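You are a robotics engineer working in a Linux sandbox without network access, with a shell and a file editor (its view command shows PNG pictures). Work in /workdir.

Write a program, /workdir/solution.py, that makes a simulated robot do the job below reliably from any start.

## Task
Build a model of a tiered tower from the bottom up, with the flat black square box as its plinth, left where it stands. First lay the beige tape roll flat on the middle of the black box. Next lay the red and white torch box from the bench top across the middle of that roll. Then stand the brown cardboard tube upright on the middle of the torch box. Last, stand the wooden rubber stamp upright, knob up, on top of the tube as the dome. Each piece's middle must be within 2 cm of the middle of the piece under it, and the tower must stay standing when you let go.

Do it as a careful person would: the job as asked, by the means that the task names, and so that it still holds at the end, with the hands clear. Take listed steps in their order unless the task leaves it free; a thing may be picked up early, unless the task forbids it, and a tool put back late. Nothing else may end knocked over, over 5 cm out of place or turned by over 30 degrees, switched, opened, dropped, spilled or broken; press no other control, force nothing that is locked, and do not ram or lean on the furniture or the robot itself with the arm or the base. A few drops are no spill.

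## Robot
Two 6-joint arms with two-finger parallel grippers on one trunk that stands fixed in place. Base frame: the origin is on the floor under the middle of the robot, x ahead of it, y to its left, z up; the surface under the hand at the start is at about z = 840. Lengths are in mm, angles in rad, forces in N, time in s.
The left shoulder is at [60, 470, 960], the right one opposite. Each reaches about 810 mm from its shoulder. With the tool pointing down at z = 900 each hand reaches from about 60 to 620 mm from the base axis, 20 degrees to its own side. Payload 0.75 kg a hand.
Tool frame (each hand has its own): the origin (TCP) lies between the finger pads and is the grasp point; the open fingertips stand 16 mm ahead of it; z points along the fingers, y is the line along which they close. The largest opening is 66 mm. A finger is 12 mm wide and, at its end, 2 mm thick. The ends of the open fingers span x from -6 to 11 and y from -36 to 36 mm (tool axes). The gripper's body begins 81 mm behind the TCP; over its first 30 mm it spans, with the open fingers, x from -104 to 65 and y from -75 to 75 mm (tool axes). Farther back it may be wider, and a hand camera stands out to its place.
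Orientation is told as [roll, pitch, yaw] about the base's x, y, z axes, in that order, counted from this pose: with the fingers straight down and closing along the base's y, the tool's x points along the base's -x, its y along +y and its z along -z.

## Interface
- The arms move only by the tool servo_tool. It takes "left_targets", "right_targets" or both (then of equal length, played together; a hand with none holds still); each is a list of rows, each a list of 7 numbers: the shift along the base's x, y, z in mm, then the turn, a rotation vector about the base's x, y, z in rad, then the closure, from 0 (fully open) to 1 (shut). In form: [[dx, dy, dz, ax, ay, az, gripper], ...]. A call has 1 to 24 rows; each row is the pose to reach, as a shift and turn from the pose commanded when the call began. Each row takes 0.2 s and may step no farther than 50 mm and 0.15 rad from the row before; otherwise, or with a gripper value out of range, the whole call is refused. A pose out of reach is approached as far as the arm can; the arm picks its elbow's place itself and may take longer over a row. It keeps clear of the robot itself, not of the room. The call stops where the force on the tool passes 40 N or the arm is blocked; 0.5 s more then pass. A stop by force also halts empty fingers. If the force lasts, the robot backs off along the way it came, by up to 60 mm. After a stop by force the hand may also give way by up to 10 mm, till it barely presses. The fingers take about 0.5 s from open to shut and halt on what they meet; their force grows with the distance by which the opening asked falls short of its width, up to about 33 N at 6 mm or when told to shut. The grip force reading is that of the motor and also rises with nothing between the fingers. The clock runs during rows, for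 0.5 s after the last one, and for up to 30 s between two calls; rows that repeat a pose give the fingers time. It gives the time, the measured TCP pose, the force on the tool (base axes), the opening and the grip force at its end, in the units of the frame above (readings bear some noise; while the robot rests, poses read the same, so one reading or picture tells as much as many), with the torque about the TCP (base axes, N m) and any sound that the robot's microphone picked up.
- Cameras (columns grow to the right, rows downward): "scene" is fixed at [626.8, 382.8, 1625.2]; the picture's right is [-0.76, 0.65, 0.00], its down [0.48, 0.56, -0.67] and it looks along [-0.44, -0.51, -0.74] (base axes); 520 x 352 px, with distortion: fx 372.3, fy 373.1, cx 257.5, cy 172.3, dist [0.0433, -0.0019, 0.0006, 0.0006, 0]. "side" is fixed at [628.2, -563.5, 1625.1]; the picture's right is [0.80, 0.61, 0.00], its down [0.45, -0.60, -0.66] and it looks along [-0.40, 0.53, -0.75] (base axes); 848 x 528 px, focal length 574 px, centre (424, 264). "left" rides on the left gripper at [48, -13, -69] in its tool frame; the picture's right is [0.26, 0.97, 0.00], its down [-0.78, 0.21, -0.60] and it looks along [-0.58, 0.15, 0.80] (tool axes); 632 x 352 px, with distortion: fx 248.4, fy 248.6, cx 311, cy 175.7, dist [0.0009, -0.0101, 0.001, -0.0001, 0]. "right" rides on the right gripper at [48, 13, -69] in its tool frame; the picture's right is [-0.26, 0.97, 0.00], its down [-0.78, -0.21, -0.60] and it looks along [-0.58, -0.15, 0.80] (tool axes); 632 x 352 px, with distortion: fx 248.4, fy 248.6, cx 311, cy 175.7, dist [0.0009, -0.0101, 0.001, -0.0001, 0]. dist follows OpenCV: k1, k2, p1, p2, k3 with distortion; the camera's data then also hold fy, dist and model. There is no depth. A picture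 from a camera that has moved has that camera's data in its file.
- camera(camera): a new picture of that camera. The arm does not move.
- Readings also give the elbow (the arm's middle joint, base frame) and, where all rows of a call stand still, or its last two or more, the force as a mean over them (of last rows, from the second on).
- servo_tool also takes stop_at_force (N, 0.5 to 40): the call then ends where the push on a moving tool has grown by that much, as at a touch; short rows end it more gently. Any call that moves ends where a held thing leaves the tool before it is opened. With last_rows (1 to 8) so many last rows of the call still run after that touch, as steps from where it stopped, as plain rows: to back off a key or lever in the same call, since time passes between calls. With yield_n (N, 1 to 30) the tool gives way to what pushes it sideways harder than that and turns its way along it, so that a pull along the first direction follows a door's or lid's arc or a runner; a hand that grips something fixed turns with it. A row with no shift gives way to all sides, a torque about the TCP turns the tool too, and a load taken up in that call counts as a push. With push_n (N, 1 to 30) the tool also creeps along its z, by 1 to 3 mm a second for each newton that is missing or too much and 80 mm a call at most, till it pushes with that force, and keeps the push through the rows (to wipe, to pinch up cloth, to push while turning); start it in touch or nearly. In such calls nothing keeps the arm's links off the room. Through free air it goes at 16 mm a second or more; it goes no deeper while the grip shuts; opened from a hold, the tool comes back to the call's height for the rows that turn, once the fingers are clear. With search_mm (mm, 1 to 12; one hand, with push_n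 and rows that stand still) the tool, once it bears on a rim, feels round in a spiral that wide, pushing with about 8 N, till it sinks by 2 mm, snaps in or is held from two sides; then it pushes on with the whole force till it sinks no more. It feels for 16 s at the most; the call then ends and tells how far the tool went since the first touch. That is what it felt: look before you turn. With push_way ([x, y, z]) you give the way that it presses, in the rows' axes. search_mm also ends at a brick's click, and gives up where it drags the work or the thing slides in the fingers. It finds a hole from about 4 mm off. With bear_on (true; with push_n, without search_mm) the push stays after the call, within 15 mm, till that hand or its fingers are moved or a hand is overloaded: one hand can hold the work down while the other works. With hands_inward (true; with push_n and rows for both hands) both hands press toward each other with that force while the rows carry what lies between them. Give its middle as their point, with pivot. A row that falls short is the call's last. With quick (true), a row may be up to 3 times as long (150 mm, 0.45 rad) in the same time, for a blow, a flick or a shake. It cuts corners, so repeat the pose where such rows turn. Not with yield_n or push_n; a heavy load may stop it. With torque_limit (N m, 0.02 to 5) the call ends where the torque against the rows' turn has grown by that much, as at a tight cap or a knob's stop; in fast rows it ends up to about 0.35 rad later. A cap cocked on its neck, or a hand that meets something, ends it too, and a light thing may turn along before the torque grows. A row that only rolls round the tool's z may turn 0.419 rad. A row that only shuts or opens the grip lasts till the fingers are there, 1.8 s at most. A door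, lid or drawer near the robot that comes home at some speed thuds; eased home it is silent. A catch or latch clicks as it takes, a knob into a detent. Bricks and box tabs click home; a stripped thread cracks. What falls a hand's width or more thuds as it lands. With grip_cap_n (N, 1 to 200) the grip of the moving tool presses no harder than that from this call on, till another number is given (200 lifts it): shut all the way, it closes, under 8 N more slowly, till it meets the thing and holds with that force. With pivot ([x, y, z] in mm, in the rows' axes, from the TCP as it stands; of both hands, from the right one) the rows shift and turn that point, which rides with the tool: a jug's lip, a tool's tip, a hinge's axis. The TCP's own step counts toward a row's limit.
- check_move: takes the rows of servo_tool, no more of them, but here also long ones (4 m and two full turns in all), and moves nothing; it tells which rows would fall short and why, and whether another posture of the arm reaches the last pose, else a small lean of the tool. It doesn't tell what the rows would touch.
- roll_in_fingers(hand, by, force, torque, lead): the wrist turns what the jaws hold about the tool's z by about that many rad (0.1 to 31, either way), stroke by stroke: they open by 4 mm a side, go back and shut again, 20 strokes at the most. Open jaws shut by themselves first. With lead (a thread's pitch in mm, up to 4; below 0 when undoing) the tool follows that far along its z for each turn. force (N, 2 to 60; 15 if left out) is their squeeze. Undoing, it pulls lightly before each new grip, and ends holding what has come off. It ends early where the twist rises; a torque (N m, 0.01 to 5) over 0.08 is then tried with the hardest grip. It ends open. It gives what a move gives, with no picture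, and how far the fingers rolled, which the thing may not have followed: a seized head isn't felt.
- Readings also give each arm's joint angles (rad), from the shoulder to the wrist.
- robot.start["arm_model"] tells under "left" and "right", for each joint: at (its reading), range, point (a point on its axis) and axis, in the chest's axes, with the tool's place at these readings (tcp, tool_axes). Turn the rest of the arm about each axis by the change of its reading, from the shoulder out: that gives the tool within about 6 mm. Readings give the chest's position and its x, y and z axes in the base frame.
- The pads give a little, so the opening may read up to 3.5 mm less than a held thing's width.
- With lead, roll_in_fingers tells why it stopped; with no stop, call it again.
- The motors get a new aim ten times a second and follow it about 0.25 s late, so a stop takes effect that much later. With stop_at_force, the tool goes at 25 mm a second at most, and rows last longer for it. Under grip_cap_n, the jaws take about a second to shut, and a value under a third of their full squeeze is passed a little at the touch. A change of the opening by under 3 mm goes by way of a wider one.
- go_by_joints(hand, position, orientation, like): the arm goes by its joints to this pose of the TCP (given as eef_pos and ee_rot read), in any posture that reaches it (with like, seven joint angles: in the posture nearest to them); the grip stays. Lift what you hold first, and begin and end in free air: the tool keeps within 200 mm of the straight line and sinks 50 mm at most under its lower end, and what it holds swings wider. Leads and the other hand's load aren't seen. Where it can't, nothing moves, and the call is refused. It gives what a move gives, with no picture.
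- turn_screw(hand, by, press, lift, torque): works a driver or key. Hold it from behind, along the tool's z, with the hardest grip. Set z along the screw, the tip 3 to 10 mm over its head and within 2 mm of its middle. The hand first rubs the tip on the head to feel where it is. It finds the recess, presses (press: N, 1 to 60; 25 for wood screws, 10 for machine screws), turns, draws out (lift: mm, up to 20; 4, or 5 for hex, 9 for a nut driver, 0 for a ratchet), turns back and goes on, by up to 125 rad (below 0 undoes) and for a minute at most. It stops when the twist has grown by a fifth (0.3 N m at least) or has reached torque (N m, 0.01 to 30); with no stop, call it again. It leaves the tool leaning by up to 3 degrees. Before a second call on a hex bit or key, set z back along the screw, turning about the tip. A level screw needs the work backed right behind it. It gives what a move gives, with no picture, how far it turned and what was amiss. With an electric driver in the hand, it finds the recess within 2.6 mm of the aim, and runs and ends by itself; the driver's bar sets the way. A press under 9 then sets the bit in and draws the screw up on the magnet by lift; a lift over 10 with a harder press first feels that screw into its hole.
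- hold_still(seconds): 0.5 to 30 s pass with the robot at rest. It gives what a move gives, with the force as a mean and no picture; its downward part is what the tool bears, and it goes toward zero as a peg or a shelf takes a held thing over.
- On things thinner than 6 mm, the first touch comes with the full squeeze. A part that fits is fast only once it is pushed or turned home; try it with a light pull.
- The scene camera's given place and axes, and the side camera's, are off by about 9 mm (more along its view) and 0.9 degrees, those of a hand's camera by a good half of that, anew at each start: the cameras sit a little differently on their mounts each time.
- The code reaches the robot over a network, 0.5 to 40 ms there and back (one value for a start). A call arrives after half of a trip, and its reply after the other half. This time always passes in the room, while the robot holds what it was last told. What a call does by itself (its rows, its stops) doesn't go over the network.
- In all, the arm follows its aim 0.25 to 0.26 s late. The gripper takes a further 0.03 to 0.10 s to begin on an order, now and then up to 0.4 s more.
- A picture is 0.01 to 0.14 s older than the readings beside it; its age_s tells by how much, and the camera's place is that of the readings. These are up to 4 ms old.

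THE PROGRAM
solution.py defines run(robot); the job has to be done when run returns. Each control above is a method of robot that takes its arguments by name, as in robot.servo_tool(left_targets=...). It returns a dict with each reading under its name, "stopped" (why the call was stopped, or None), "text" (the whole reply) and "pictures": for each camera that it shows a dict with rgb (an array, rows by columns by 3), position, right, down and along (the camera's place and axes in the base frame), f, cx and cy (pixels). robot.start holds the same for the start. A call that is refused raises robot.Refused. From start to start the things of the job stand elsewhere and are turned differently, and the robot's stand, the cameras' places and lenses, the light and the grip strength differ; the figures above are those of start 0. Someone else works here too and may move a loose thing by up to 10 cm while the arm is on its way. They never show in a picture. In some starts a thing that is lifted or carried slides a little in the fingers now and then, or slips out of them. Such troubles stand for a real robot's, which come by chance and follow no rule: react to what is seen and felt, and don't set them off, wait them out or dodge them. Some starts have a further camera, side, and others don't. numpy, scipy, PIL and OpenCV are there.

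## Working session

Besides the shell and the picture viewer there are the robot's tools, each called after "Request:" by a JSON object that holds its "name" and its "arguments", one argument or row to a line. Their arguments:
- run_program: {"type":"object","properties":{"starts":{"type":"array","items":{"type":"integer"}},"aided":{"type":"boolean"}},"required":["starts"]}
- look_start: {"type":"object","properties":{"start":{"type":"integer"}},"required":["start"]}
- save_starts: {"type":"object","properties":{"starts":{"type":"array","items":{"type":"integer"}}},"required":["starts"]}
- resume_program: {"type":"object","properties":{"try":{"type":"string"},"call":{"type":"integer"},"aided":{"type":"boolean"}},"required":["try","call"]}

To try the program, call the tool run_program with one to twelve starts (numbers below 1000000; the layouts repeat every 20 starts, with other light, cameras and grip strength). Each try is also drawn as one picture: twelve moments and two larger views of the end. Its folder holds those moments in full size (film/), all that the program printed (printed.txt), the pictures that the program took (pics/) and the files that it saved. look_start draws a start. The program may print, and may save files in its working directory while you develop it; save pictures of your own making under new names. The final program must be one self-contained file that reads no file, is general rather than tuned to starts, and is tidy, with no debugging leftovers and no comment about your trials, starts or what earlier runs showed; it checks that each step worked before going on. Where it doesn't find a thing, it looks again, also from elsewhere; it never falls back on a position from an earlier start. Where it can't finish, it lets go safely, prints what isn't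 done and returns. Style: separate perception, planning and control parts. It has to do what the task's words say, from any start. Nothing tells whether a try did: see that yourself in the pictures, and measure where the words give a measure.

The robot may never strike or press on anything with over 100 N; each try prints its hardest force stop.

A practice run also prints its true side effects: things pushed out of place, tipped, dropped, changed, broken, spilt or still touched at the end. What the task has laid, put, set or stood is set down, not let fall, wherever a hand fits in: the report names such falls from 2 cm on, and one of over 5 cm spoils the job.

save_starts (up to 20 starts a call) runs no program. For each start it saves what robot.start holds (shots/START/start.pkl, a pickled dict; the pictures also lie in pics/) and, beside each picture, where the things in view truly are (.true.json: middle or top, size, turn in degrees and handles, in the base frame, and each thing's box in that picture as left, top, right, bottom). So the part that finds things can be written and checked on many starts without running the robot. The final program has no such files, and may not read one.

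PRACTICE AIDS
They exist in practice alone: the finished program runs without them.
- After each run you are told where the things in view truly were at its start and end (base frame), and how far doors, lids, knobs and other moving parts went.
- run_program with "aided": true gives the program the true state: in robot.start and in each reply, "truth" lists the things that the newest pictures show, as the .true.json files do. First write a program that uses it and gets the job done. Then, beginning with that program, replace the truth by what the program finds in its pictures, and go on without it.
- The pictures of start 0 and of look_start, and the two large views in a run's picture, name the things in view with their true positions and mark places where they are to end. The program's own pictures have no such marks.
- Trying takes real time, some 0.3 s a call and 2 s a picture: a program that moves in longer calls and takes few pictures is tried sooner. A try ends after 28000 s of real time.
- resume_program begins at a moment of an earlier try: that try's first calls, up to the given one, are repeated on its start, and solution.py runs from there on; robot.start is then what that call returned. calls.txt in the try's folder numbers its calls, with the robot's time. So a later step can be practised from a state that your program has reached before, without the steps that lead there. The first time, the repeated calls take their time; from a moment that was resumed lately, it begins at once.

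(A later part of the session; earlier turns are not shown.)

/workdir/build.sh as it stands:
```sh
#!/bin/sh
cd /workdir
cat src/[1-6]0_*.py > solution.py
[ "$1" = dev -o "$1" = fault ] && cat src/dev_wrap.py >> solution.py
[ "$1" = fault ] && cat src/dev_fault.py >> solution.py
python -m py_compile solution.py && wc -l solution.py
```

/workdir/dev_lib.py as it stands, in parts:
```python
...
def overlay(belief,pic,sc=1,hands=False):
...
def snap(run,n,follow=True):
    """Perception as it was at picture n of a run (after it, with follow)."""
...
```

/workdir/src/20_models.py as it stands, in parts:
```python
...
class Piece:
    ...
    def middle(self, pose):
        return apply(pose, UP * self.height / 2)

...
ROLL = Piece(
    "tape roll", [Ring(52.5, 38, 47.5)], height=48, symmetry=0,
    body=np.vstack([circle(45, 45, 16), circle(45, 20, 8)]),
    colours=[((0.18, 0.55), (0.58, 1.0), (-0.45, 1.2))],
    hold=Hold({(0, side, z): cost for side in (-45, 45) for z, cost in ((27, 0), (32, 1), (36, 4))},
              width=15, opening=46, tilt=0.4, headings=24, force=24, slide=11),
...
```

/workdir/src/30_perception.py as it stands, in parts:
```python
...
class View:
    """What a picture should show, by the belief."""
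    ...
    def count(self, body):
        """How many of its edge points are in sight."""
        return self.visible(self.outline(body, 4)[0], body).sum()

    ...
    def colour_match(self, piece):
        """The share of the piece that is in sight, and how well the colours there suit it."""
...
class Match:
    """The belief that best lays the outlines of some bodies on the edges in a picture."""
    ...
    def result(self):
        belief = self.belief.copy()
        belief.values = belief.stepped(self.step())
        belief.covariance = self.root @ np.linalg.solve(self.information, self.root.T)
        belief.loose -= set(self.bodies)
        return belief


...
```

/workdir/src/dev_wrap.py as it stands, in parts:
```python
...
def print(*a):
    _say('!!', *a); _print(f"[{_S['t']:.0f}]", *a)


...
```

Request:
{"name": "run_program", "arguments": {
  "starts": [300,301,302,303,304,305,306,307,308,309,310,311]
}}

```text
start 300: the program ran to its end; ended at 325 s after 184 calls; force stops 0; side effects: none; picture: runs/012_start300/film.png
truly, at the start (base frame, mm): beige tape roll middle [367.0, 180.0, 864.0], turned -3.0 degrees; flat dark box middle [399.0, -25.0, 865.0], turned 94.0 degrees; torch box middle [326.0, -346.0, 865.0], turned -90.0 degrees; empty label core middle [477.0, 145.0, 892.0], turned -112.0 degrees; rubber stamp middle [531.0, -242.0, 879.0], turned -90.0 degrees
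truly, at the end (base frame, mm): beige tape roll middle [399.0, -23.0, 914.0], turned -33.0 degrees; flat dark box middle [399.0, -25.0, 865.0], turned 94.0 degrees; torch box middle [399.0, -24.0, 963.0], turned -152.0 degrees; empty label core middle [400.0, -22.0, 1040.0], turned -137.0 degrees; rubber stamp middle [397.0, -23.0, 1131.0], turned -38.0 degrees; small carton front flap middle [577.0, -435.0, 995.0], turned to 104.0 degrees (shut 0.0, open 110.0); small carton left flap middle [645.0, -343.0, 990.0], turned to 108.0 degrees (shut 0.0, open 110.0); wide carton front flap middle [494.0, 688.0, 1048.0], turned to 221.2 degrees (shut 0.0, open 150.0); ochre carton front flap middle [517.0, 696.0, 1104.0], turned to 218.2 degrees (shut 0.0, open 150.0); large carton front flap middle [545.0, 690.0, 1143.0], turned to 213.3 degrees (shut 0.0, open 150.0); small carton right flap middle [645.0, -522.0, 991.0], turned to 98.0 degrees (shut 0.0, open 110.0); tall carton front flap middle [575.0, 689.0, 1183.0], turned to 211.3 degrees (shut 0.0, open 150.0); huge carton front flap middle [481.0, 702.0, 981.0], turned to 236.0 degrees (shut 0.0, open 150.0); small carton back flap middle [712.0, -435.0, 995.0], turned to 102.0 degrees (shut 0.0, open 110.0); small carton middle [645.0, -435.0, 902.0], turned -90.0 degrees
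truly, parts that move: small carton front flap turns from 0 (shut) to 110 (open) degrees: 104 at the start, 104 to 104 on the way, 104 at the end; small carton left flap turns from 0 (shut) to 110 (open) degrees: 108 at the start, 108 to 108 on the way, 108 at the end; small carton right flap turns from 0 (shut) to 110 (open) degrees: 98 at the start, 98 to 98 on the way, 98 at the end; small carton back flap turns from 0 (shut) to 110 (open) degrees: 102 at the start, 102 to 102 on the way, 102 at the end; huge carton right flap turns from 0 (shut) to 150 (open) degrees: 241 at the start, 241 to 241 on the way, 241 at the end; wide carton right flap turns from 0 (shut) to 150 (open) degrees: 226.2 at the start, 226.2 to 226.2 on the way, 226.2 at the end; huge carton front flap turns from 0 (shut) to 150 (open) degrees: 236 at the start, 236 to 236 on the way, 236 at the end; wide carton front flap turns from 0 (shut) to 150 (open) degrees: 221.2 at the start, 221.2 to 221.2 on the way, 221.2 at the end
[325] Done: the tower stands.

start 301: the program ran to its end; ended at 306 s after 180 calls; force stops 0; side effects: none; picture: runs/012_start301/film.png
truly, at the start (base frame, mm): beige tape roll middle [384.0, 251.0, 864.0], turned -37.0 degrees; flat dark box middle [420.0, -21.0, 865.0], turned -93.0 degrees; torch box middle [399.0, -209.0, 865.0], turned -90.0 degrees; empty label core middle [532.0, 193.0, 892.0], turned -117.0 degrees; rubber stamp middle [536.0, -177.0, 879.0], turned -90.0 degrees; small carton left flap middle [645.0, -293.0, 990.0], turned to 108.0 degrees (shut 0.0, open 110.0); small carton front flap middle [577.0, -385.0, 995.0], turned to 104.0 degrees (shut 0.0, open 110.0)
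truly, at the end (base frame, mm): beige tape roll middle [420.0, -21.0, 914.0], turned -85.0 degrees; flat dark box middle [420.0, -21.0, 865.0], turned -93.0 degrees; torch box middle [419.0, -22.0, 963.0], turned -141.0 degrees; empty label core middle [421.0, -22.0, 1040.0], turned -163.0 degrees; rubber stamp middle [420.0, -24.0, 1131.0], turned -39.0 degrees; small carton front flap middle [577.0, -385.0, 995.0], turned to 104.0 degrees (shut 0.0, open 110.0); small carton left flap middle [645.0, -293.0, 990.0], turned to 108.0 degrees (shut 0.0, open 110.0); small carton right flap middle [645.0, -472.0, 991.0], turned to 98.0 degrees (shut 0.0, open 110.0); small carton back flap middle [712.0, -385.0, 995.0], turned to 102.0 degrees (shut 0.0, open 110.0); small carton middle [645.0, -385.0, 902.0], turned -90.0 degrees; wide carton front flap middle [494.0, 738.0, 1048.0], turned to 221.2 degrees (shut 0.0, open 150.0)
truly, parts that move: small carton left flap turns from 0 (shut) to 110 (open) degrees: 108 at the start, 108 to 108 on the way, 108 at the end; small carton front flap turns from 0 (shut) to 110 (open) degrees: 104 at the start, 104 to 104 on the way, 104 at the end; small carton right flap turns from 0 (shut) to 110 (open) degrees: 98 at the start, 98 to 98 on the way, 98 at the end; small carton back flap turns from 0 (shut) to 110 (open) degrees: 102 at the start, 102 to 102 on the way, 102 at the end; huge carton right flap turns from 0 (shut) to 150 (open) degrees: 241 at the start, 241 to 241 on the way, 241 at the end; wide carton right flap turns from 0 (shut) to 150 (open) degrees: 226.2 at the start, 226.2 to 226.2 on the way, 226.2 at the end; ochre carton right flap turns from 0 (shut) to 150 (open) degrees: 217.2 at the start,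 217.2 to 217.2 on the way, 217.2 at the end; wide carton front flap turns from 0 (shut) to 150 (open) degrees: 221.2 at the start, 221.2 to 221.2 on the way, 221.2 at the end
[306] Done: the tower stands.

start 302: the program ran to its end; ended at 301 s after 179 calls; force stops 0; side effects: none; picture: runs/012_start302/film.png
truly, at the start (base frame, mm): beige tape roll middle [353.0, 195.0, 864.0], turned -151.0 degrees; flat dark box middle [430.0, 0.0, 865.0], turned -90.0 degrees; torch box middle [349.0, -300.0, 865.0], turned -90.0 degrees; empty label core middle [533.0, 241.0, 892.0], turned -119.0 degrees; rubber stamp middle [554.0, -288.0, 879.0], turned -90.0 degrees; small carton front flap middle [577.0, -385.0, 995.0], turned to 104.0 degrees (shut 0.0, open 110.0); small carton left flap middle [645.0, -293.0, 990.0], turned to 108.0 degrees (shut 0.0, open 110.0)
truly, at the end (base frame, mm): beige tape roll middle [430.0, -1.0, 914.0], turned -149.0 degrees; flat dark box middle [430.0, 0.0, 865.0], turned -90.0 degrees; torch box middle [430.0, 1.0, 963.0], turned -117.0 degrees; empty label core middle [430.0, 1.0, 1040.0], turned -171.0 degrees; rubber stamp middle [427.0, 0.0, 1131.0], turned -37.0 degrees; small carton front flap middle [577.0, -385.0, 995.0], turned to 104.0 degrees (shut 0.0, open 110.0); small carton left flap middle [645.0, -293.0, 990.0], turned to 108.0 degrees (shut 0.0, open 110.0); small carton right flap middle [645.0, -472.0, 991.0], turned to 98.0 degrees (shut 0.0, open 110.0); small carton back flap middle [712.0, -385.0, 995.0], turned to 102.0 degrees (shut 0.0, open 110.0); small carton middle [645.0, -385.0, 902.0], turned -90.0 degrees
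truly, parts that move: small carton front flap turns from 0 (shut) to 110 (open) degrees: 104 at the start, 104 to 104 on the way, 104 at the end; small carton left flap turns from 0 (shut) to 110 (open) degrees: 108 at the start, 108 to 108 on the way, 108 at the end; small carton right flap turns from 0 (shut) to 110 (open) degrees: 98 at the start, 98 to 98 on the way, 98 at the end; small carton back flap turns from 0 (shut) to 110 (open) degrees: 102 at the start, 102 to 102 on the way, 102 at the end; huge carton right flap turns from 0 (shut) to 150 (open) degrees: 241 at the start, 241 to 241 on the way, 241 at the end; wide carton right flap turns from 0 (shut) to 150 (open) degrees: 226.2 at the start, 226.2 to 226.2 on the way, 226.2 at the end; ochre carton right flap turns from 0 (shut) to 150 (open) degrees: 217.2 at the start, 217.2 to 217.2 on the way, 217.2 at the end; large carton right flap turns from 0 (shut) to 150 (open) degrees: 214.3 at the start, 214.3 to 214.3 on the way, 214.3 at the end
[301] Done: the tower stands.

start 303: the program ran to its end; ended at 324 s after 184 calls; force stops 0; side effects: none; picture: runs/012_start303/film.png
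truly, at the start (base frame, mm): beige tape roll middle [338.0, 243.0, 864.0], turned -132.0 degrees; flat dark box middle [380.0, 50.0, 865.0], turned -90.0 degrees; torch box middle [341.0, -213.0, 865.0], turned -90.0 degrees; empty label core middle [474.0, 198.0, 892.0], turned -151.0 degrees; rubber stamp middle [472.0, -203.0, 879.0], turned -90.0 degrees; small carton front flap middle [527.0, -335.0, 995.0], turned to 104.0 degrees (shut 0.0, open 110.0); small carton left flap middle [595.0, -243.0, 990.0], turned to 108.0 degrees (shut 0.0, open 110.0)
truly, at the end (base frame, mm): beige tape roll middle [380.0, 50.0, 914.0], turned -154.0 degrees; flat dark box middle [380.0, 50.0, 865.0], turned -90.0 degrees; torch box middle [380.0, 49.0, 963.0], turned -133.0 degrees; empty label core middle [381.0, 48.0, 1040.0], turned 168.0 degrees; rubber stamp middle [378.0, 49.0, 1131.0], turned -33.0 degrees; small carton front flap middle [527.0, -335.0, 995.0], turned to 104.0 degrees (shut 0.0, open 110.0); small carton right flap middle [595.0, -422.0, 991.0], turned to 98.0 degrees (shut 0.0, open 110.0); small carton left flap middle [595.0, -243.0, 990.0], turned to 108.0 degrees (shut 0.0, open 110.0); small carton back flap middle [662.0, -335.0, 995.0], turned to 102.0 degrees (shut 0.0, open 110.0); small carton middle [595.0, -335.0, 902.0], turned -90.0 degrees
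truly, parts that move: small carton front flap turns from 0 (shut) to 110 (open) degrees: 104 at the start, 104 to 104 on the way, 104 at the end; small carton left flap turns from 0 (shut) to 110 (open) degrees: 108 at the start, 108 to 108 on the way, 108 at the end; small carton right flap turns from 0 (shut) to 110 (open) degrees: 98 at the start, 98 to 98 on the way, 98 at the end; small carton back flap turns from 0 (shut) to 110 (open) degrees: 102 at the start, 102 to 102 on the way, 102 at the end; huge carton right flap turns from 0 (shut) to 150 (open) degrees: 241 at the start, 241 to 241 on the way, 241 at the end
[324] Done: the tower stands.

start 304: the program ran to its end; ended at 302 s after 183 calls; force stops 0; side effects: none; picture: runs/012_start304/film.png
truly, at the start (base frame, mm): beige tape roll middle [393.0, 246.0, 864.0], turned 175.0 degrees; flat dark box middle [464.0, 51.0, 865.0], turned 77.0 degrees; torch box middle [395.0, -226.0, 865.0], turned -90.0 degrees; empty label core middle [530.0, 231.0, 892.0], turned -59.0 degrees; rubber stamp middle [586.0, -130.0, 879.0], turned -90.0 degrees; small carton front flap middle [627.0, -335.0, 995.0], turned to 104.0 degrees (shut 0.0, open 110.0)
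truly, at the end (base frame, mm): beige tape roll middle [464.0, 52.0, 914.0], turned 163.0 degrees; flat dark box middle [464.0, 51.0, 865.0], turned 77.0 degrees; torch box middle [463.0, 53.0, 963.0], turned -127.0 degrees; empty label core middle [462.0, 53.0, 1040.0], turned -83.0 degrees; rubber stamp middle [462.0, 52.0, 1131.0], turned -50.0 degrees; small carton front flap middle [627.0, -335.0, 995.0], turned to 104.0 degrees (shut 0.0, open 110.0); small carton right flap middle [695.0, -422.0, 991.0], turned to 98.0 degrees (shut 0.0, open 110.0); small carton left flap middle [695.0, -243.0, 990.0], turned to 108.0 degrees (shut 0.0, open 110.0)
truly, parts that move: small carton front flap turns from 0 (shut) to 110 (open) degrees: 104 at the start, 104 to 104 on the way, 104 at the end; small carton left flap turns from 0 (shut) to 110 (open) degrees: 108 at the start, 108 to 108 on the way, 108 at the end; small carton right flap turns from 0 (shut) to 110 (open) degrees: 98 at the start, 98 to 98 on the way, 98 at the end; small carton back flap turns from 0 (shut) to 110 (open) degrees: 102 at the start, 102 to 102 on the way, 102 at the end; huge carton right flap turns from 0 (shut) to 150 (open) degrees: 241 at the start, 241 to 241 on the way, 241 at the end
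[302] Done: the tower stands.

start 305: the program ran to its end; ended at 500 s after 260 calls; force stops 0; side effects: none; picture: runs/012_start305/film.png
truly, at the start (base frame, mm): beige tape roll middle [354.0, 234.0, 864.0], turned 10.0 degrees; flat dark box middle [429.0, -10.0, 865.0], turned 178.0 degrees; torch box middle [342.0, -266.0, 865.0], turned -90.0 degrees; empty label core middle [516.0, 213.0, 892.0], turned -3.0 degrees; rubber stamp middle [537.0, -235.0, 879.0], turned -90.0 degrees; small carton front flap middle [577.0, -385.0, 995.0], turned to 104.0 degrees (shut 0.0, open 110.0); small carton left flap middle [645.0, -293.0, 990.0], turned to 108.0 degrees (shut 0.0, open 110.0)
truly, at the end (base frame, mm): beige tape roll middle [430.0, -13.0, 914.0], turned -3.0 degrees; flat dark box middle [429.0, -10.0, 865.0], turned 178.0 degrees; torch box middle [430.0, -14.0, 963.0], turned -117.0 degrees; empty label core middle [430.0, -13.0, 1040.0], turned -41.0 degrees; rubber stamp middle [430.0, -14.0, 1131.0], turned -38.0 degrees; small carton front flap middle [577.0, -385.0, 995.0], turned to 104.0 degrees (shut 0.0, open 110.0); small carton left flap middle [645.0, -293.0, 990.0], turned to 108.0 degrees (shut 0.0, open 110.0); small carton right flap middle [645.0, -472.0, 991.0], turned to 98.0 degrees (shut 0.0, open 110.0); small carton back flap middle [712.0, -385.0, 995.0], turned to 102.0 degrees (shut 0.0, open 110.0); small carton middle [645.0, -385.0, 902.0], turned -90.0 degrees; wide carton front flap middle [494.0, 738.0, 1048.0], turned to 221.2 degrees (shut 0.0, open 150.0)
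truly, parts that move: small carton front flap turns from 0 (shut) to 110 (open) degrees: 104 at the start, 104 to 104 on the way, 104 at the end; small carton left flap turns from 0 (shut) to 110 (open) degrees: 108 at the start, 108 to 108 on the way, 108 at the end; small carton right flap turns from 0 (shut) to 110 (open) degrees: 98 at the start, 98 to 98 on the way, 98 at the end; small carton back flap turns from 0 (shut) to 110 (open) degrees: 102 at the start, 102 to 102 on the way, 102 at the end; huge carton right flap turns from 0 (shut) to 150 (open) degrees: 241 at the start, 241 to 241 on the way, 241 at the end; wide carton front flap turns from 0 (shut) to 150 (open) degrees: 221.2 at the start, 221.2 to 221.2 on the way, 221.2 at the end; huge carton front flap turns from 0 (shut) to 150 (open) degrees: 236 at the start, 236 to 236 on the way, 236 at the end; wide carton right flap turns from 0 (shut) to 150 (open) degrees: 226.2 at the start, 226.2 to 226.2 on the way, 226.2 at the end
[75] Taking stock: the left hand was stopped: stopped in row 6 (left hand): the held thing left the tool; the commanded pose is now the measured one.
[134] Taking stock: the tape roll has moved.
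[266] Taking stock: the torch box has slid in the fingers.
[500] Done: the tower stands.

start 306: the program ran to its end; ended at 325 s after 182 calls; force stops 0; side effects: none; picture: runs/012_start306/film.png
truly, at the start (base frame, mm): beige tape roll middle [418.0, 239.0, 864.0], turned 98.0 degrees; flat dark box middle [442.0, -3.0, 865.0], turned -79.0 degrees; torch box middle [414.0, -324.0, 865.0], turned -90.0 degrees; empty label core middle [506.0, 257.0, 892.0], turned 88.0 degrees; rubber stamp middle [500.0, -298.0, 879.0], turned -90.0 degrees
truly, at the end (base frame, mm): beige tape roll middle [441.0, -2.0, 914.0], turned 69.0 degrees; flat dark box middle [442.0, -3.0, 865.0], turned -79.0 degrees; torch box middle [441.0, -1.0, 963.0], turned -105.0 degrees; empty label core middle [440.0, 0.0, 1040.0], turned 31.0 degrees; rubber stamp middle [439.0, 1.0, 1131.0], turned -40.0 degrees; small carton front flap middle [627.0, -385.0, 995.0], turned to 104.0 degrees (shut 0.0, open 110.0); small carton left flap middle [695.0, -293.0, 990.0], turned to 108.0 degrees (shut 0.0, open 110.0); small carton right flap middle [695.0, -472.0, 991.0], turned to 98.0 degrees (shut 0.0, open 110.0)
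truly, parts that move: small carton front flap turns from 0 (shut) to 110 (open) degrees: 104 at the start, 104 to 104 on the way, 104 at the end; small carton left flap turns from 0 (shut) to 110 (open) degrees: 108 at the start, 108 to 108 on the way, 108 at the end; small carton right flap turns from 0 (shut) to 110 (open) degrees: 98 at the start, 98 to 98 on the way, 98 at the end; small carton back flap turns from 0 (shut) to 110 (open) degrees: 102 at the start, 102 to 102 on the way, 102 at the end; huge carton right flap turns from 0 (shut) to 150 (open) degrees: 241 at the start, 241 to 241 on the way, 241 at the end; wide carton right flap turns from 0 (shut) to 150 (open) degrees: 226.2 at the start, 226.2 to 226.2 on the way, 226.2 at the end
[325] Done: the tower stands.

start 307: the program ran to its end; ended at 383 s after 209 calls; force stops 0; side effects: none; picture: runs/012_start307/film.png
truly, at the start (base frame, mm): beige tape roll middle [349.0, 213.0, 864.0], turned 67.0 degrees; flat dark box middle [430.0, 0.0, 865.0], turned -90.0 degrees; torch box middle [392.0, -308.0, 865.0], turned -90.0 degrees; empty label core middle [495.0, 151.0, 892.0], turned 180.0 degrees; rubber stamp middle [403.0, -156.0, 879.0], turned -90.0 degrees; small carton front flap middle [577.0, -385.0, 995.0], turned to 104.0 degrees (shut 0.0, open 110.0); small carton left flap middle [645.0, -293.0, 990.0], turned to 108.0 degrees (shut 0.0, open 110.0)
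truly, at the end (base frame, mm): beige tape roll middle [431.0, 1.0, 914.0], turned 40.0 degrees; flat dark box middle [430.0, 0.0, 865.0], turned -90.0 degrees; torch box middle [428.0, 2.0, 963.0], turned -129.0 degrees; empty label core middle [428.0, 2.0, 1040.0], turned 146.0 degrees; rubber stamp middle [425.0, 1.0, 1131.0], turned -114.0 degrees; small carton front flap middle [577.0, -385.0, 995.0], turned to 104.0 degrees (shut 0.0, open 110.0); small carton left flap middle [645.0, -293.0, 990.0], turned to 108.0 degrees (shut 0.0, open 110.0); small carton right flap middle [645.0, -472.0, 991.0], turned to 98.0 degrees (shut 0.0, open 110.0); small carton back flap middle [712.0, -385.0, 995.0], turned to 102.0 degrees (shut 0.0, open 110.0); small carton middle [645.0, -385.0, 902.0], turned -90.0 degrees; wide carton front flap middle [494.0, 738.0, 1048.0], turned to 221.2 degrees (shut 0.0, open 150.0)
truly, parts that move: small carton front flap turns from 0 (shut) to 110 (open) degrees: 104 at the start, 104 to 104 on the way, 104 at the end; small carton left flap turns from 0 (shut) to 110 (open) degrees: 108 at the start, 108 to 108 on the way, 108 at the end; small carton right flap turns from 0 (shut) to 110 (open) degrees: 98 at the start, 98 to 98 on the way, 98 at the end; small carton back flap turns from 0 (shut) to 110 (open) degrees: 102 at the start, 102 to 102 on the way, 102 at the end; huge carton right flap turns from 0 (shut) to 150 (open) degrees: 241 at the start, 241 to 241 on the way, 241 at the end; wide carton front flap turns from 0 (shut) to 150 (open) degrees: 221.2 at the start, 221.2 to 221.2 on the way, 221.2 at the end
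[50] Taking stock: the tape roll is not seen where it should be.
[382] Done: the tower stands.

start 308: the program ran to its end; ended at 324 s after 181 calls; force stops 0; side effects: none; picture: runs/012_start308/film.png
truly, at the start (base frame, mm): beige tape roll middle [380.0, 223.0, 864.0], turned 179.0 degrees; flat dark box middle [430.0, 0.0, 865.0], turned -90.0 degrees; torch box middle [318.0, -243.0, 865.0], turned -90.0 degrees; empty label core middle [492.0, 192.0, 892.0], turned 13.0 degrees; rubber stamp middle [502.0, -207.0, 879.0], turned -90.0 degrees; small carton front flap middle [577.0, -385.0, 995.0], turned to 104.0 degrees (shut 0.0, open 110.0); small carton left flap middle [645.0, -293.0, 990.0], turned to 108.0 degrees (shut 0.0, open 110.0)
truly, at the end (base frame, mm): beige tape roll middle [430.0, 2.0, 914.0], turned -179.0 degrees; flat dark box middle [430.0, 0.0, 865.0], turned -90.0 degrees; torch box middle [428.0, 3.0, 963.0], turned -141.0 degrees; empty label core middle [427.0, 4.0, 1040.0], turned -31.0 degrees; rubber stamp middle [427.0, 4.0, 1131.0], turned -36.0 degrees; small carton front flap middle [577.0, -385.0, 995.0], turned to 104.0 degrees (shut 0.0, open 110.0); small carton left flap middle [645.0, -293.0, 990.0], turned to 108.0 degrees (shut 0.0, open 110.0); small carton right flap middle [645.0, -472.0, 991.0], turned to 98.0 degrees (shut 0.0, open 110.0); small carton back flap middle [712.0, -385.0, 995.0], turned to 102.0 degrees (shut 0.0, open 110.0); small carton middle [645.0, -385.0, 902.0], turned -90.0 degrees
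truly, parts that move: small carton front flap turns from 0 (shut) to 110 (open) degrees: 104 at the start, 104 to 104 on the way, 104 at the end; small carton left flap turns from 0 (shut) to 110 (open) degrees: 108 at the start, 108 to 108 on the way, 108 at the end; small carton right flap turns from 0 (shut) to 110 (open) degrees: 98 at the start, 98 to 98 on the way, 98 at the end; small carton back flap turns from 0 (shut) to 110 (open) degrees: 102 at the start, 102 to 102 on the way, 102 at the end; huge carton right flap turns from 0 (shut) to 150 (open) degrees: 241 at the start, 241 to 241 on the way, 241 at the end; wide carton right flap turns from 0 (shut) to 150 (open) degrees: 226.2 at the start, 226.2 to 226.2 on the way, 226.2 at the end
[324] Done: the tower stands.

start 309: the program ran to its end; ended at 318 s after 180 calls; force stops 0; side effects: none; picture: runs/012_start309/film.png
truly, at the start (base frame, mm): beige tape roll middle [368.0, 249.0, 864.0], turned 9.0 degrees; flat dark box middle [380.0, 50.0, 865.0], turned -90.0 degrees; torch box middle [282.0, -193.0, 865.0], turned -90.0 degrees; empty label core middle [488.0, 195.0, 892.0], turned -73.0 degrees; rubber stamp middle [393.0, -112.0, 879.0], turned -90.0 degrees; small carton front flap middle [527.0, -335.0, 995.0], turned to 104.0 degrees (shut 0.0, open 110.0); small carton left flap middle [595.0, -243.0, 990.0], turned to 108.0 degrees (shut 0.0, open 110.0)
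truly, at the end (base frame, mm): beige tape roll middle [380.0, 50.0, 914.0], turned 8.0 degrees; flat dark box middle [380.0, 50.0, 865.0], turned -90.0 degrees; torch box middle [377.0, 50.0, 963.0], turned -122.0 degrees; empty label core middle [377.0, 50.0, 1040.0], turned -114.0 degrees; rubber stamp middle [374.0, 50.0, 1131.0], turned -106.0 degrees; small carton front flap middle [527.0, -335.0, 995.0], turned to 104.0 degrees (shut 0.0, open 110.0); small carton right flap middle [595.0, -422.0, 991.0], turned to 98.0 degrees (shut 0.0, open 110.0); small carton left flap middle [595.0, -243.0, 990.0], turned to 108.0 degrees (shut 0.0, open 110.0); small carton back flap middle [662.0, -335.0, 995.0], turned to 102.0 degrees (shut 0.0, open 110.0); small carton middle [595.0, -335.0, 902.0], turned -90.0 degrees
truly, parts that move: small carton front flap turns from 0 (shut) to 110 (open) degrees: 104 at the start, 104 to 104 on the way, 104 at the end; small carton left flap turns from 0 (shut) to 110 (open) degrees: 108 at the start, 108 to 108 on the way, 108 at the end; small carton right flap turns from 0 (shut) to 110 (open) degrees: 98 at the start, 98 to 98 on the way, 98 at the end; small carton back flap turns from 0 (shut) to 110 (open) degrees: 102 at the start, 102 to 102 on the way, 102 at the end; huge carton right flap turns from 0 (shut) to 150 (open) degrees: 241 at the start, 241 to 241 on the way, 241 at the end; wide carton right flap turns from 0 (shut) to 150 (open) degrees: 226.2 at the start, 226.2 to 226.2 on the way, 226.2 at the end
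[318] Done: the tower stands.

start 310: the program ran to its end; ended at 316 s after 182 calls; force stops 0; side effects: none; picture: runs/012_start310/film.png
truly, at the start (base frame, mm): beige tape roll middle [363.0, 236.0, 864.0], turned 69.0 degrees; flat dark box middle [430.0, 0.0, 865.0], turned -90.0 degrees; torch box middle [351.0, -304.0, 865.0], turned -90.0 degrees; empty label core middle [504.0, 197.0, 892.0], turned -75.0 degrees; rubber stamp middle [464.0, -151.0, 879.0], turned -90.0 degrees; small carton front flap middle [577.0, -385.0, 995.0], turned to 104.0 degrees (shut 0.0, open 110.0); small carton left flap middle [645.0, -293.0, 990.0], turned to 108.0 degrees (shut 0.0, open 110.0)
truly, at the end (base frame, mm): beige tape roll middle [430.0, 0.0, 914.0], turned 50.0 degrees; flat dark box middle [430.0, 0.0, 865.0], turned -90.0 degrees; torch box middle [430.0, -1.0, 963.0], turned -128.0 degrees; empty label core middle [431.0, 0.0, 1040.0], turned -130.0 degrees; rubber stamp middle [429.0, 0.0, 1131.0], turned -97.0 degrees; small carton front flap middle [577.0, -385.0, 995.0], turned to 104.0 degrees (shut 0.0, open 110.0); small carton left flap middle [645.0, -293.0, 990.0], turned to 108.0 degrees (shut 0.0, open 110.0); small carton right flap middle [645.0, -472.0, 991.0], turned to 98.0 degrees (shut 0.0, open 110.0); small carton back flap middle [712.0, -385.0, 995.0], turned to 102.0 degrees (shut 0.0, open 110.0); small carton middle [645.0, -385.0, 902.0], turned -90.0 degrees; wide carton front flap middle [494.0, 738.0, 1048.0], turned to 221.2 degrees (shut 0.0, open 150.0)
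truly, parts that move: small carton front flap turns from 0 (shut) to 110 (open) degrees: 104 at the start, 104 to 104 on the way, 104 at the end; small carton left flap turns from 0 (shut) to 110 (open) degrees: 108 at the start, 108 to 108 on the way, 108 at the end; small carton right flap turns from 0 (shut) to 110 (open) degrees: 98 at the start, 98 to 98 on the way, 98 at the end; small carton back flap turns from 0 (shut) to 110 (open) degrees: 102 at the start, 102 to 102 on the way, 102 at the end; huge carton right flap turns from 0 (shut) to 150 (open) degrees: 241 at the start, 241 to 241 on the way, 241 at the end; wide carton right flap turns from 0 (shut) to 150 (open) degrees: 226.2 at the start, 226.2 to 226.2 on the way, 226.2 at the end; wide carton front flap turns from 0 (shut) to 150 (open) degrees: 221.2 at the start, 221.2 to 221.2 on the way, 221.2 at the end
[316] Done: the tower stands.

start 311: the program ran to its end; ended at 408 s after 202 calls; force stops 0; side effects: none; picture: runs/012_start311/film.png
truly, at the start (base frame, mm): beige tape roll middle [359.0, 378.0, 864.0], turned -179.0 degrees; flat dark box middle [346.0, 153.0, 865.0], turned 10.0 degrees; torch box middle [299.0, -141.0, 865.0], turned -90.0 degrees; empty label core middle [487.0, 400.0, 892.0], turned -117.0 degrees; rubber stamp middle [462.0, -42.0, 879.0], turned -90.0 degrees; small carton front flap middle [527.0, -235.0, 995.0], turned to 104.0 degrees (shut 0.0, open 110.0); small carton right flap middle [595.0, -322.0, 991.0], turned to 98.0 degrees (shut 0.0, open 110.0); barcode scanner middle [585.0, -582.0, 871.0], turned -2.0 degrees; scanner trigger middle [594.0, -559.0, 871.0], slid to -0.0 (shut 0.0, open 4.0); medium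 carton left flap middle [665.0, -697.0, 1041.0], turned to 132.0 degrees (shut 0.0, open 132.0)
truly, at the end (base frame, mm): beige tape roll middle [346.0, 153.0, 914.0], turned 135.0 degrees; flat dark box middle [346.0, 153.0, 865.0], turned 10.0 degrees; torch box middle [346.0, 153.0, 963.0], turned -35.0 degrees; empty label core middle [346.0, 153.0, 1040.0], turned 177.0 degrees; rubber stamp middle [344.0, 155.0, 1131.0], turned -123.0 degrees; small carton front flap middle [527.0, -235.0, 995.0], turned to 104.0 degrees (shut 0.0, open 110.0); small carton right flap middle [595.0, -322.0, 991.0], turned to 98.0 degrees (shut 0.0, open 110.0); small carton left flap middle [595.0, -143.0, 990.0], turned to 108.0 degrees (shut 0.0, open 110.0); small carton back flap middle [662.0, -235.0, 995.0], turned to 102.0 degrees (shut 0.0, open 110.0); small carton middle [595.0, -235.0, 902.0], turned -90.0 degrees
truly, parts that move: small carton front flap turns from 0 (shut) to 110 (open) degrees: 104 at the start, 104 to 104 on the way, 104 at the end; small carton right flap turns from 0 (shut) to 110 (open) degrees: 98 at the start, 98 to 98 on the way, 98 at the end; scanner trigger slides from 0 (shut) to 4 (open) mm: -0 at the start, -0 to -0 on the way, -0 at the end; medium carton left flap turns from 0 (shut) to 132 (open) degrees: 132 at the start, 132 to 132 on the way, 132 at the end; small carton left flap turns from 0 (shut) to 110 (open) degrees: 108 at the start, 108 to 108 on the way, 108 at the end; small carton back flap turns from 0 (shut) to 110 (open) degrees: 102 at the start, 102 to 102 on the way, 102 at the end; huge carton right flap turns from 0 (shut) to 150 (open) degrees: 241 at the start, 241 to 241 on the way, 241 at the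 end; wide carton right flap turns from 0 (shut) to 150 (open) degrees: 226.2 at the start, 226.2 to 226.2 on the way, 226.2 at the end
[407] Done: the tower stands.
```

```bash
cd /workdir; grep -v "move \|fingers " runs/012_start305/log.txt | awk '{t=$2+0; if($1=="[") t=$2+0; else t=substr($1,2)+0; if (t>50 && t<150 || t>255 && t<300) print}' | cut -c1-170; echo; grep -v "move \|fingers " runs/012_start307/log.txt | awk '{t=$2+0; if($1=="[") t=$2+0; else t=substr($1,2)+0; if (t>35 && t<125) print}' | cut -c1-170
```

```text
[  51.9 #8] 008_right ok:blac,tape,torc,card,rubb  
[  55.1 #11] 009_left ok:blac,tape,card  
[  60.5 #15] 010_left ok:blac,tape,card  
[  63.9 #18] 011_left ok:tape,card  
[  67.1 #21] 012_left ok:tape,card  
[  70.3 #24] 013_left ok:tape,card  
[  75.4 #26] !! Taking stock: the left hand was stopped: stopped in row 6 (left hand): the held thing left the tool; the commanded pose is now the measured one.
[  75.4 #26] == make_safe 
[  82.0 #30] == search tape roll
[  88.8 #37] 014_scene ok:blac,torc,card,rubb  
[  88.8 #37] 015_side ok:blac,torc,card,rubb  
[  88.8 #37] 016_left ok:blac,card  
[  88.8 #37] 017_right ok:blac,torc,rubb  
[  88.8 #37] FIND tape roll ['scene', 'side', 'left', 'right'] {'side', 'scene', 'left'} [344.7 235.6 839.7] lean 0
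[  88.8 #37] PLAN tape roll left tilt 20 head -46 -> -89 flip False [ 0.8  0.1  2.2 -0.   0.5 -0. ] [ 0.9  0.7  1.1  0.2  1.1 -0.7] cpu 27.8
[  88.8 #37] == take tape roll
[ 122.8 #40] 018_right ok:blac,tape,torc,card,rubb  
[ 128.3 #43] 019_left ok:blac,tape,card  
[ 134.1 #47] 020_left ok:blac MISSED:tape 
[ 134.1 #47] FIND tape roll ['left'] {'left'} [421.8 263.4 840.5] lean 0
[ 134.1 #47] !! Taking stock: the tape roll has moved.
[ 134.1 #47] == make_safe 
[ 143.7 #51] PLAN tape roll left tilt 20 head -30 -> -29 flip False [ 0.4  0.2  2.   0.   0.6 -0.2] [ 0.9  0.7  1.1 -0.2  1.1  0.4] cpu 25.8
[ 143.7 #51] == take tape roll
[ 255.2 #101] 037_right ok:blac,tape,torc,card,rubb  
[ 258.2 #104] 038_right ok:blac,tape,torc,card  
[ 261.2 #107] 039_right ok:blac,tape,torc  
[ 265.9 #111] 040_right ok:blac,tape,torc,card,rubb   lean 0.3 inhand[27.1  0.7 54. ]
[ 265.9 #111] !! Taking stock: the torch box has slid in the fingers.
[ 265.9 #111] == make_safe 
[ 268.0 #112] == _put_back torch box
[ 269.0 #114] 041_right ok:blac,tape,torc,card,rubb   lean 0.2 inhand[27.   0.6 54.1]
[ 271.9 #115] == _let_go torch box
[ 277.0 #120] 042_left ok:blac,tape,card  
[ 277.0 #120] 043_right ok:blac,tape,torc,card,rubb  
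[ 282.5 #122] PLAN torch box right tilt 25 head 90 -> 63 flip False [ 0.4  0.1  2.2  0.6  0.7 -1.6] [ 0.9  0.5  1.2  0.1  1.  -0.2] cpu 9.0
[ 282.5 #122] == take torch box
[ 296.2 #125] 044_left ok:blac,tape,torc,card,rubb  

[  36.6 #4] 005_right ok:blac,tape,torc,card,rubb  
[  42.0 #7] 006_left ok:blac,tape,card  
[  46.7 #11] 007_left ok:blac,tape  
[  49.6 #14] 008_left ok:blac MISSED:tape 
[  49.6 #14] FIND tape roll ['left'] set()  
[  49.6 #14] !! Taking stock: the tape roll is not seen where it should be.
[  49.6 #14] == make_safe 
[  59.6 #18] == inspect tape roll
[  62.5 #23] 009_left ok:blac,tape,card  
[  62.5 #23] 010_scene ok:blac,tape,torc,card,rubb  
[  62.5 #23] 011_side ok:blac,tape,torc,card,rubb  
[  62.5 #23] PLAN tape roll left tilt 20 head -49 -> -88 flip False [ 0.8  0.3  1.9  0.1  0.6 -0.2] [ 0.9  0.6  1.1  0.2  1.1 -0.7] cpu 23.8
[  62.5 #23] == take tape roll
[  92.3 #26] 012_right ok:blac,tape,torc,card,rubb  
[  97.3 #29] 013_left ok:blac,tape,card  
[ 102.6 #33] 014_left ok:blac,tape  
[ 105.7 #36] 015_left ok:blac,tape  
[ 109.0 #39] 016_left ok:blac,tape  
[ 112.2 #42] 017_left ok:blac,tape  
[ 118.0 #46] 018_left ok:blac,tape   lean 0.3 inhand[15.2 44.2 29.2]
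[ 118.0 #46] == stand tape roll
```

View /workdir/runs/012_start305/film.png

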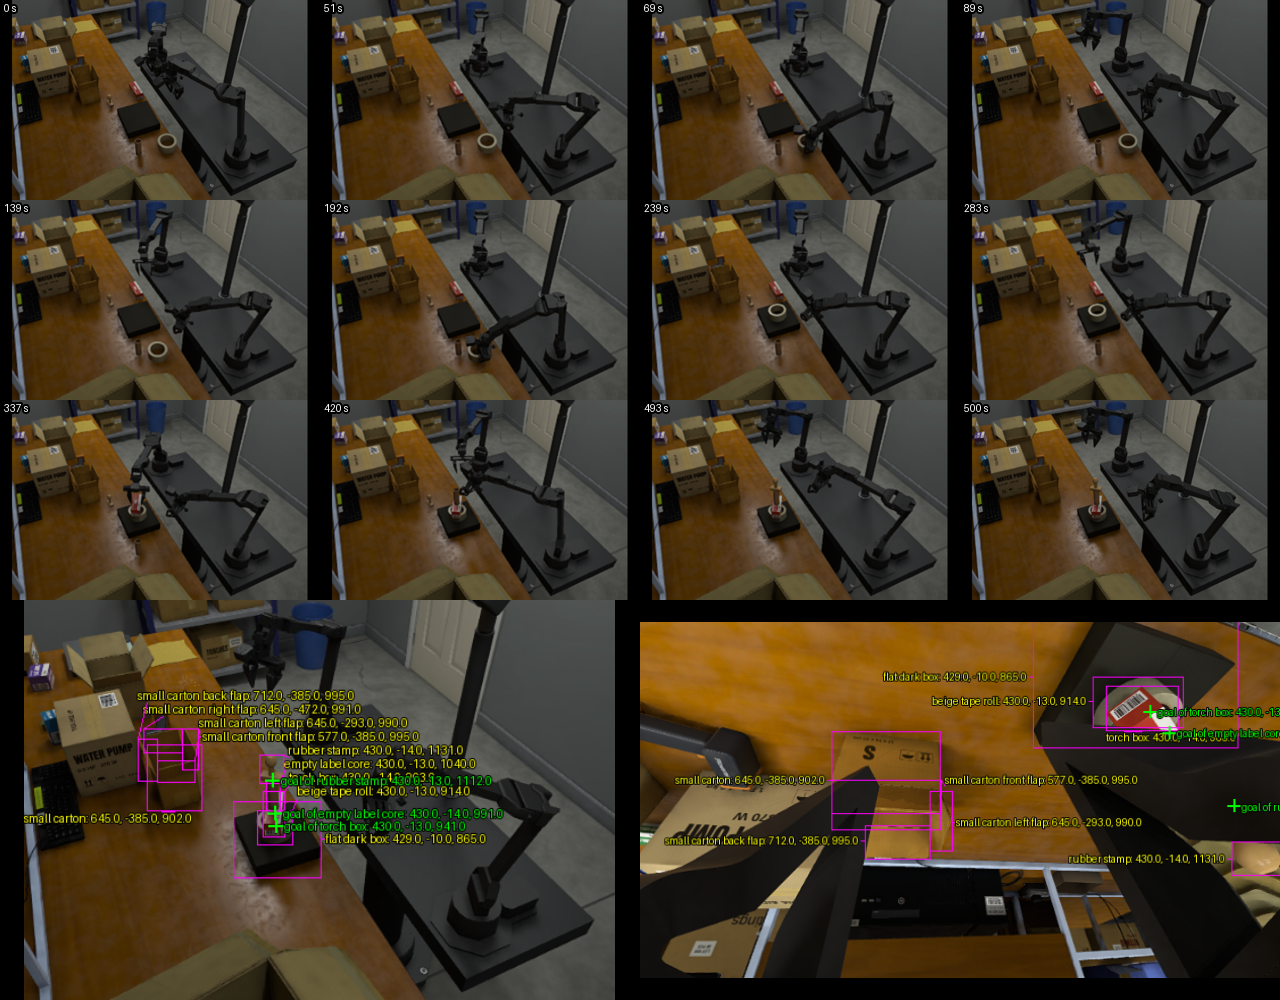

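```bash
cd /workdir && export OMP_NUM_THREADS=1 && cat > dev_tmp.py <<'E'
from dev_lib import *
ims=[]
for n in (7,8,14,15):
    per,pic,tr=snap('012_start307',n,follow=False)
    pic.bench_colour=per.bench_colours[pic.camera]
    b=per.belief
    m=Match(b,pic,[ROLL]);r=m.result()
    print(n,b.middle(ROLL),'support',round(m.support[ROLL],2),m.count[ROLL],'colour',np.round(View(r,pic).colour_match(ROLL),2),'moved',r.middle(ROLL)-b.middle(ROLL))
    ims.append(overlay(r,pic))
cv2.imwrite('v/m.png',np.vstack([np.hstack(ims[:2]),np.hstack(ims[2:])]))
E
python dev_tmp.py
```

```text
7 [348.64 213.33 864.34] support 0.98 279 colour [0.83 0.99] moved [0.18 0.05 0.01]
8 [348.83 213.33 864.43] support 0.06 302 colour [0.75 0.06] moved [-0.03 -0.13 -0.01]
14 [410.89 187.25 864.4 ] support 0.98 271 colour [0.92 0.98] moved [-0.16  0.05  0.02]
15 [410.66 187.41 864.44] support 0.97 300 colour [0.75 1.  ] moved [-0.07  0.07  0.  ]
```

View /workdir/v/m.png

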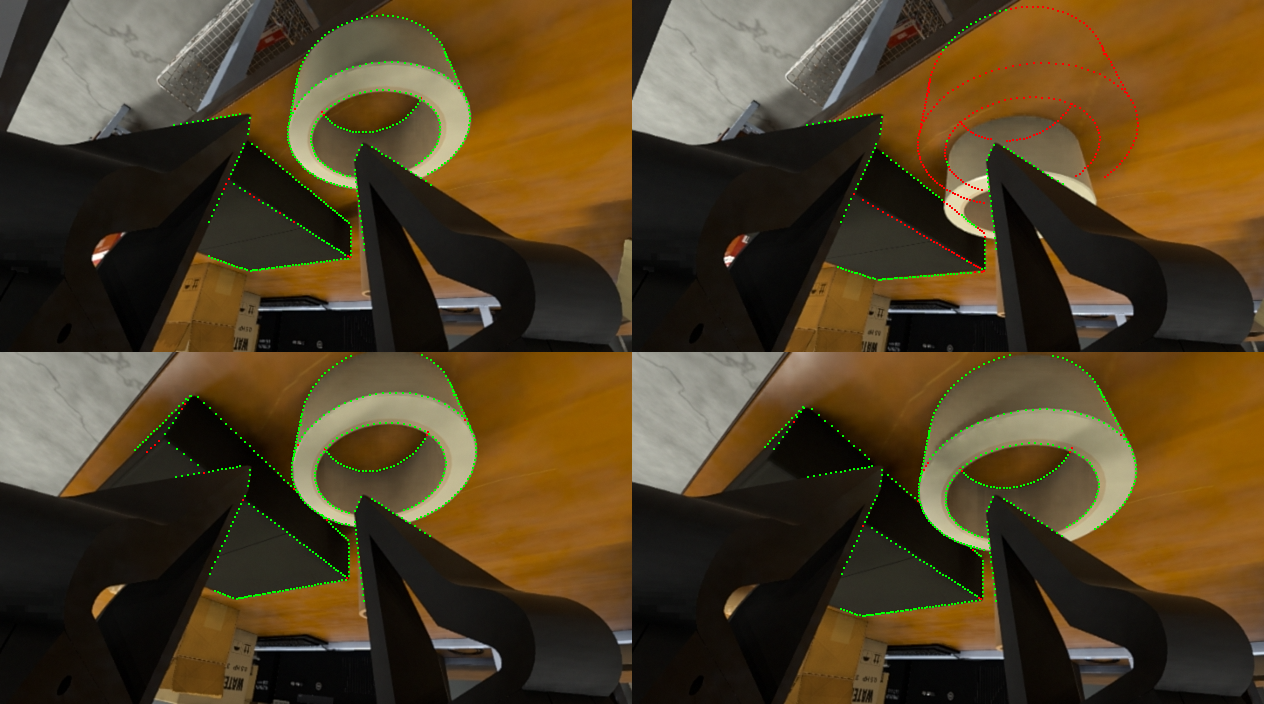

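```bash
cd /workdir && ./build.sh && cp solution.py solution_final_a.py && grep -n -i "open(\|pickle\|truth\|trial[s ]\|start [0-9]\|debug\|print(" solution.py | cut -c1-130; md5sum solution.py
```

```text
2034 solution.py
1050:            trial = self.belief.copy()
1053:            support, trial = match.support[piece], match.result()
1074:                score, trial = self._fit(picture, piece, pose)
1081:                            trial = match.result()
1090:        trial = self.belief.copy()
1098:        trial = match.result()
1954:                    print("Done: the tower stands.")
1957:                print(f"Taking stock: {trouble}.")
1960:                print(f"Cannot go on: {impasse}.")
2030:                print(f"Not done: the {piece.name} is not on the middle of the {support.name}.")
a5da5ac1de980b21733d1eafaae09808  solution.py
```

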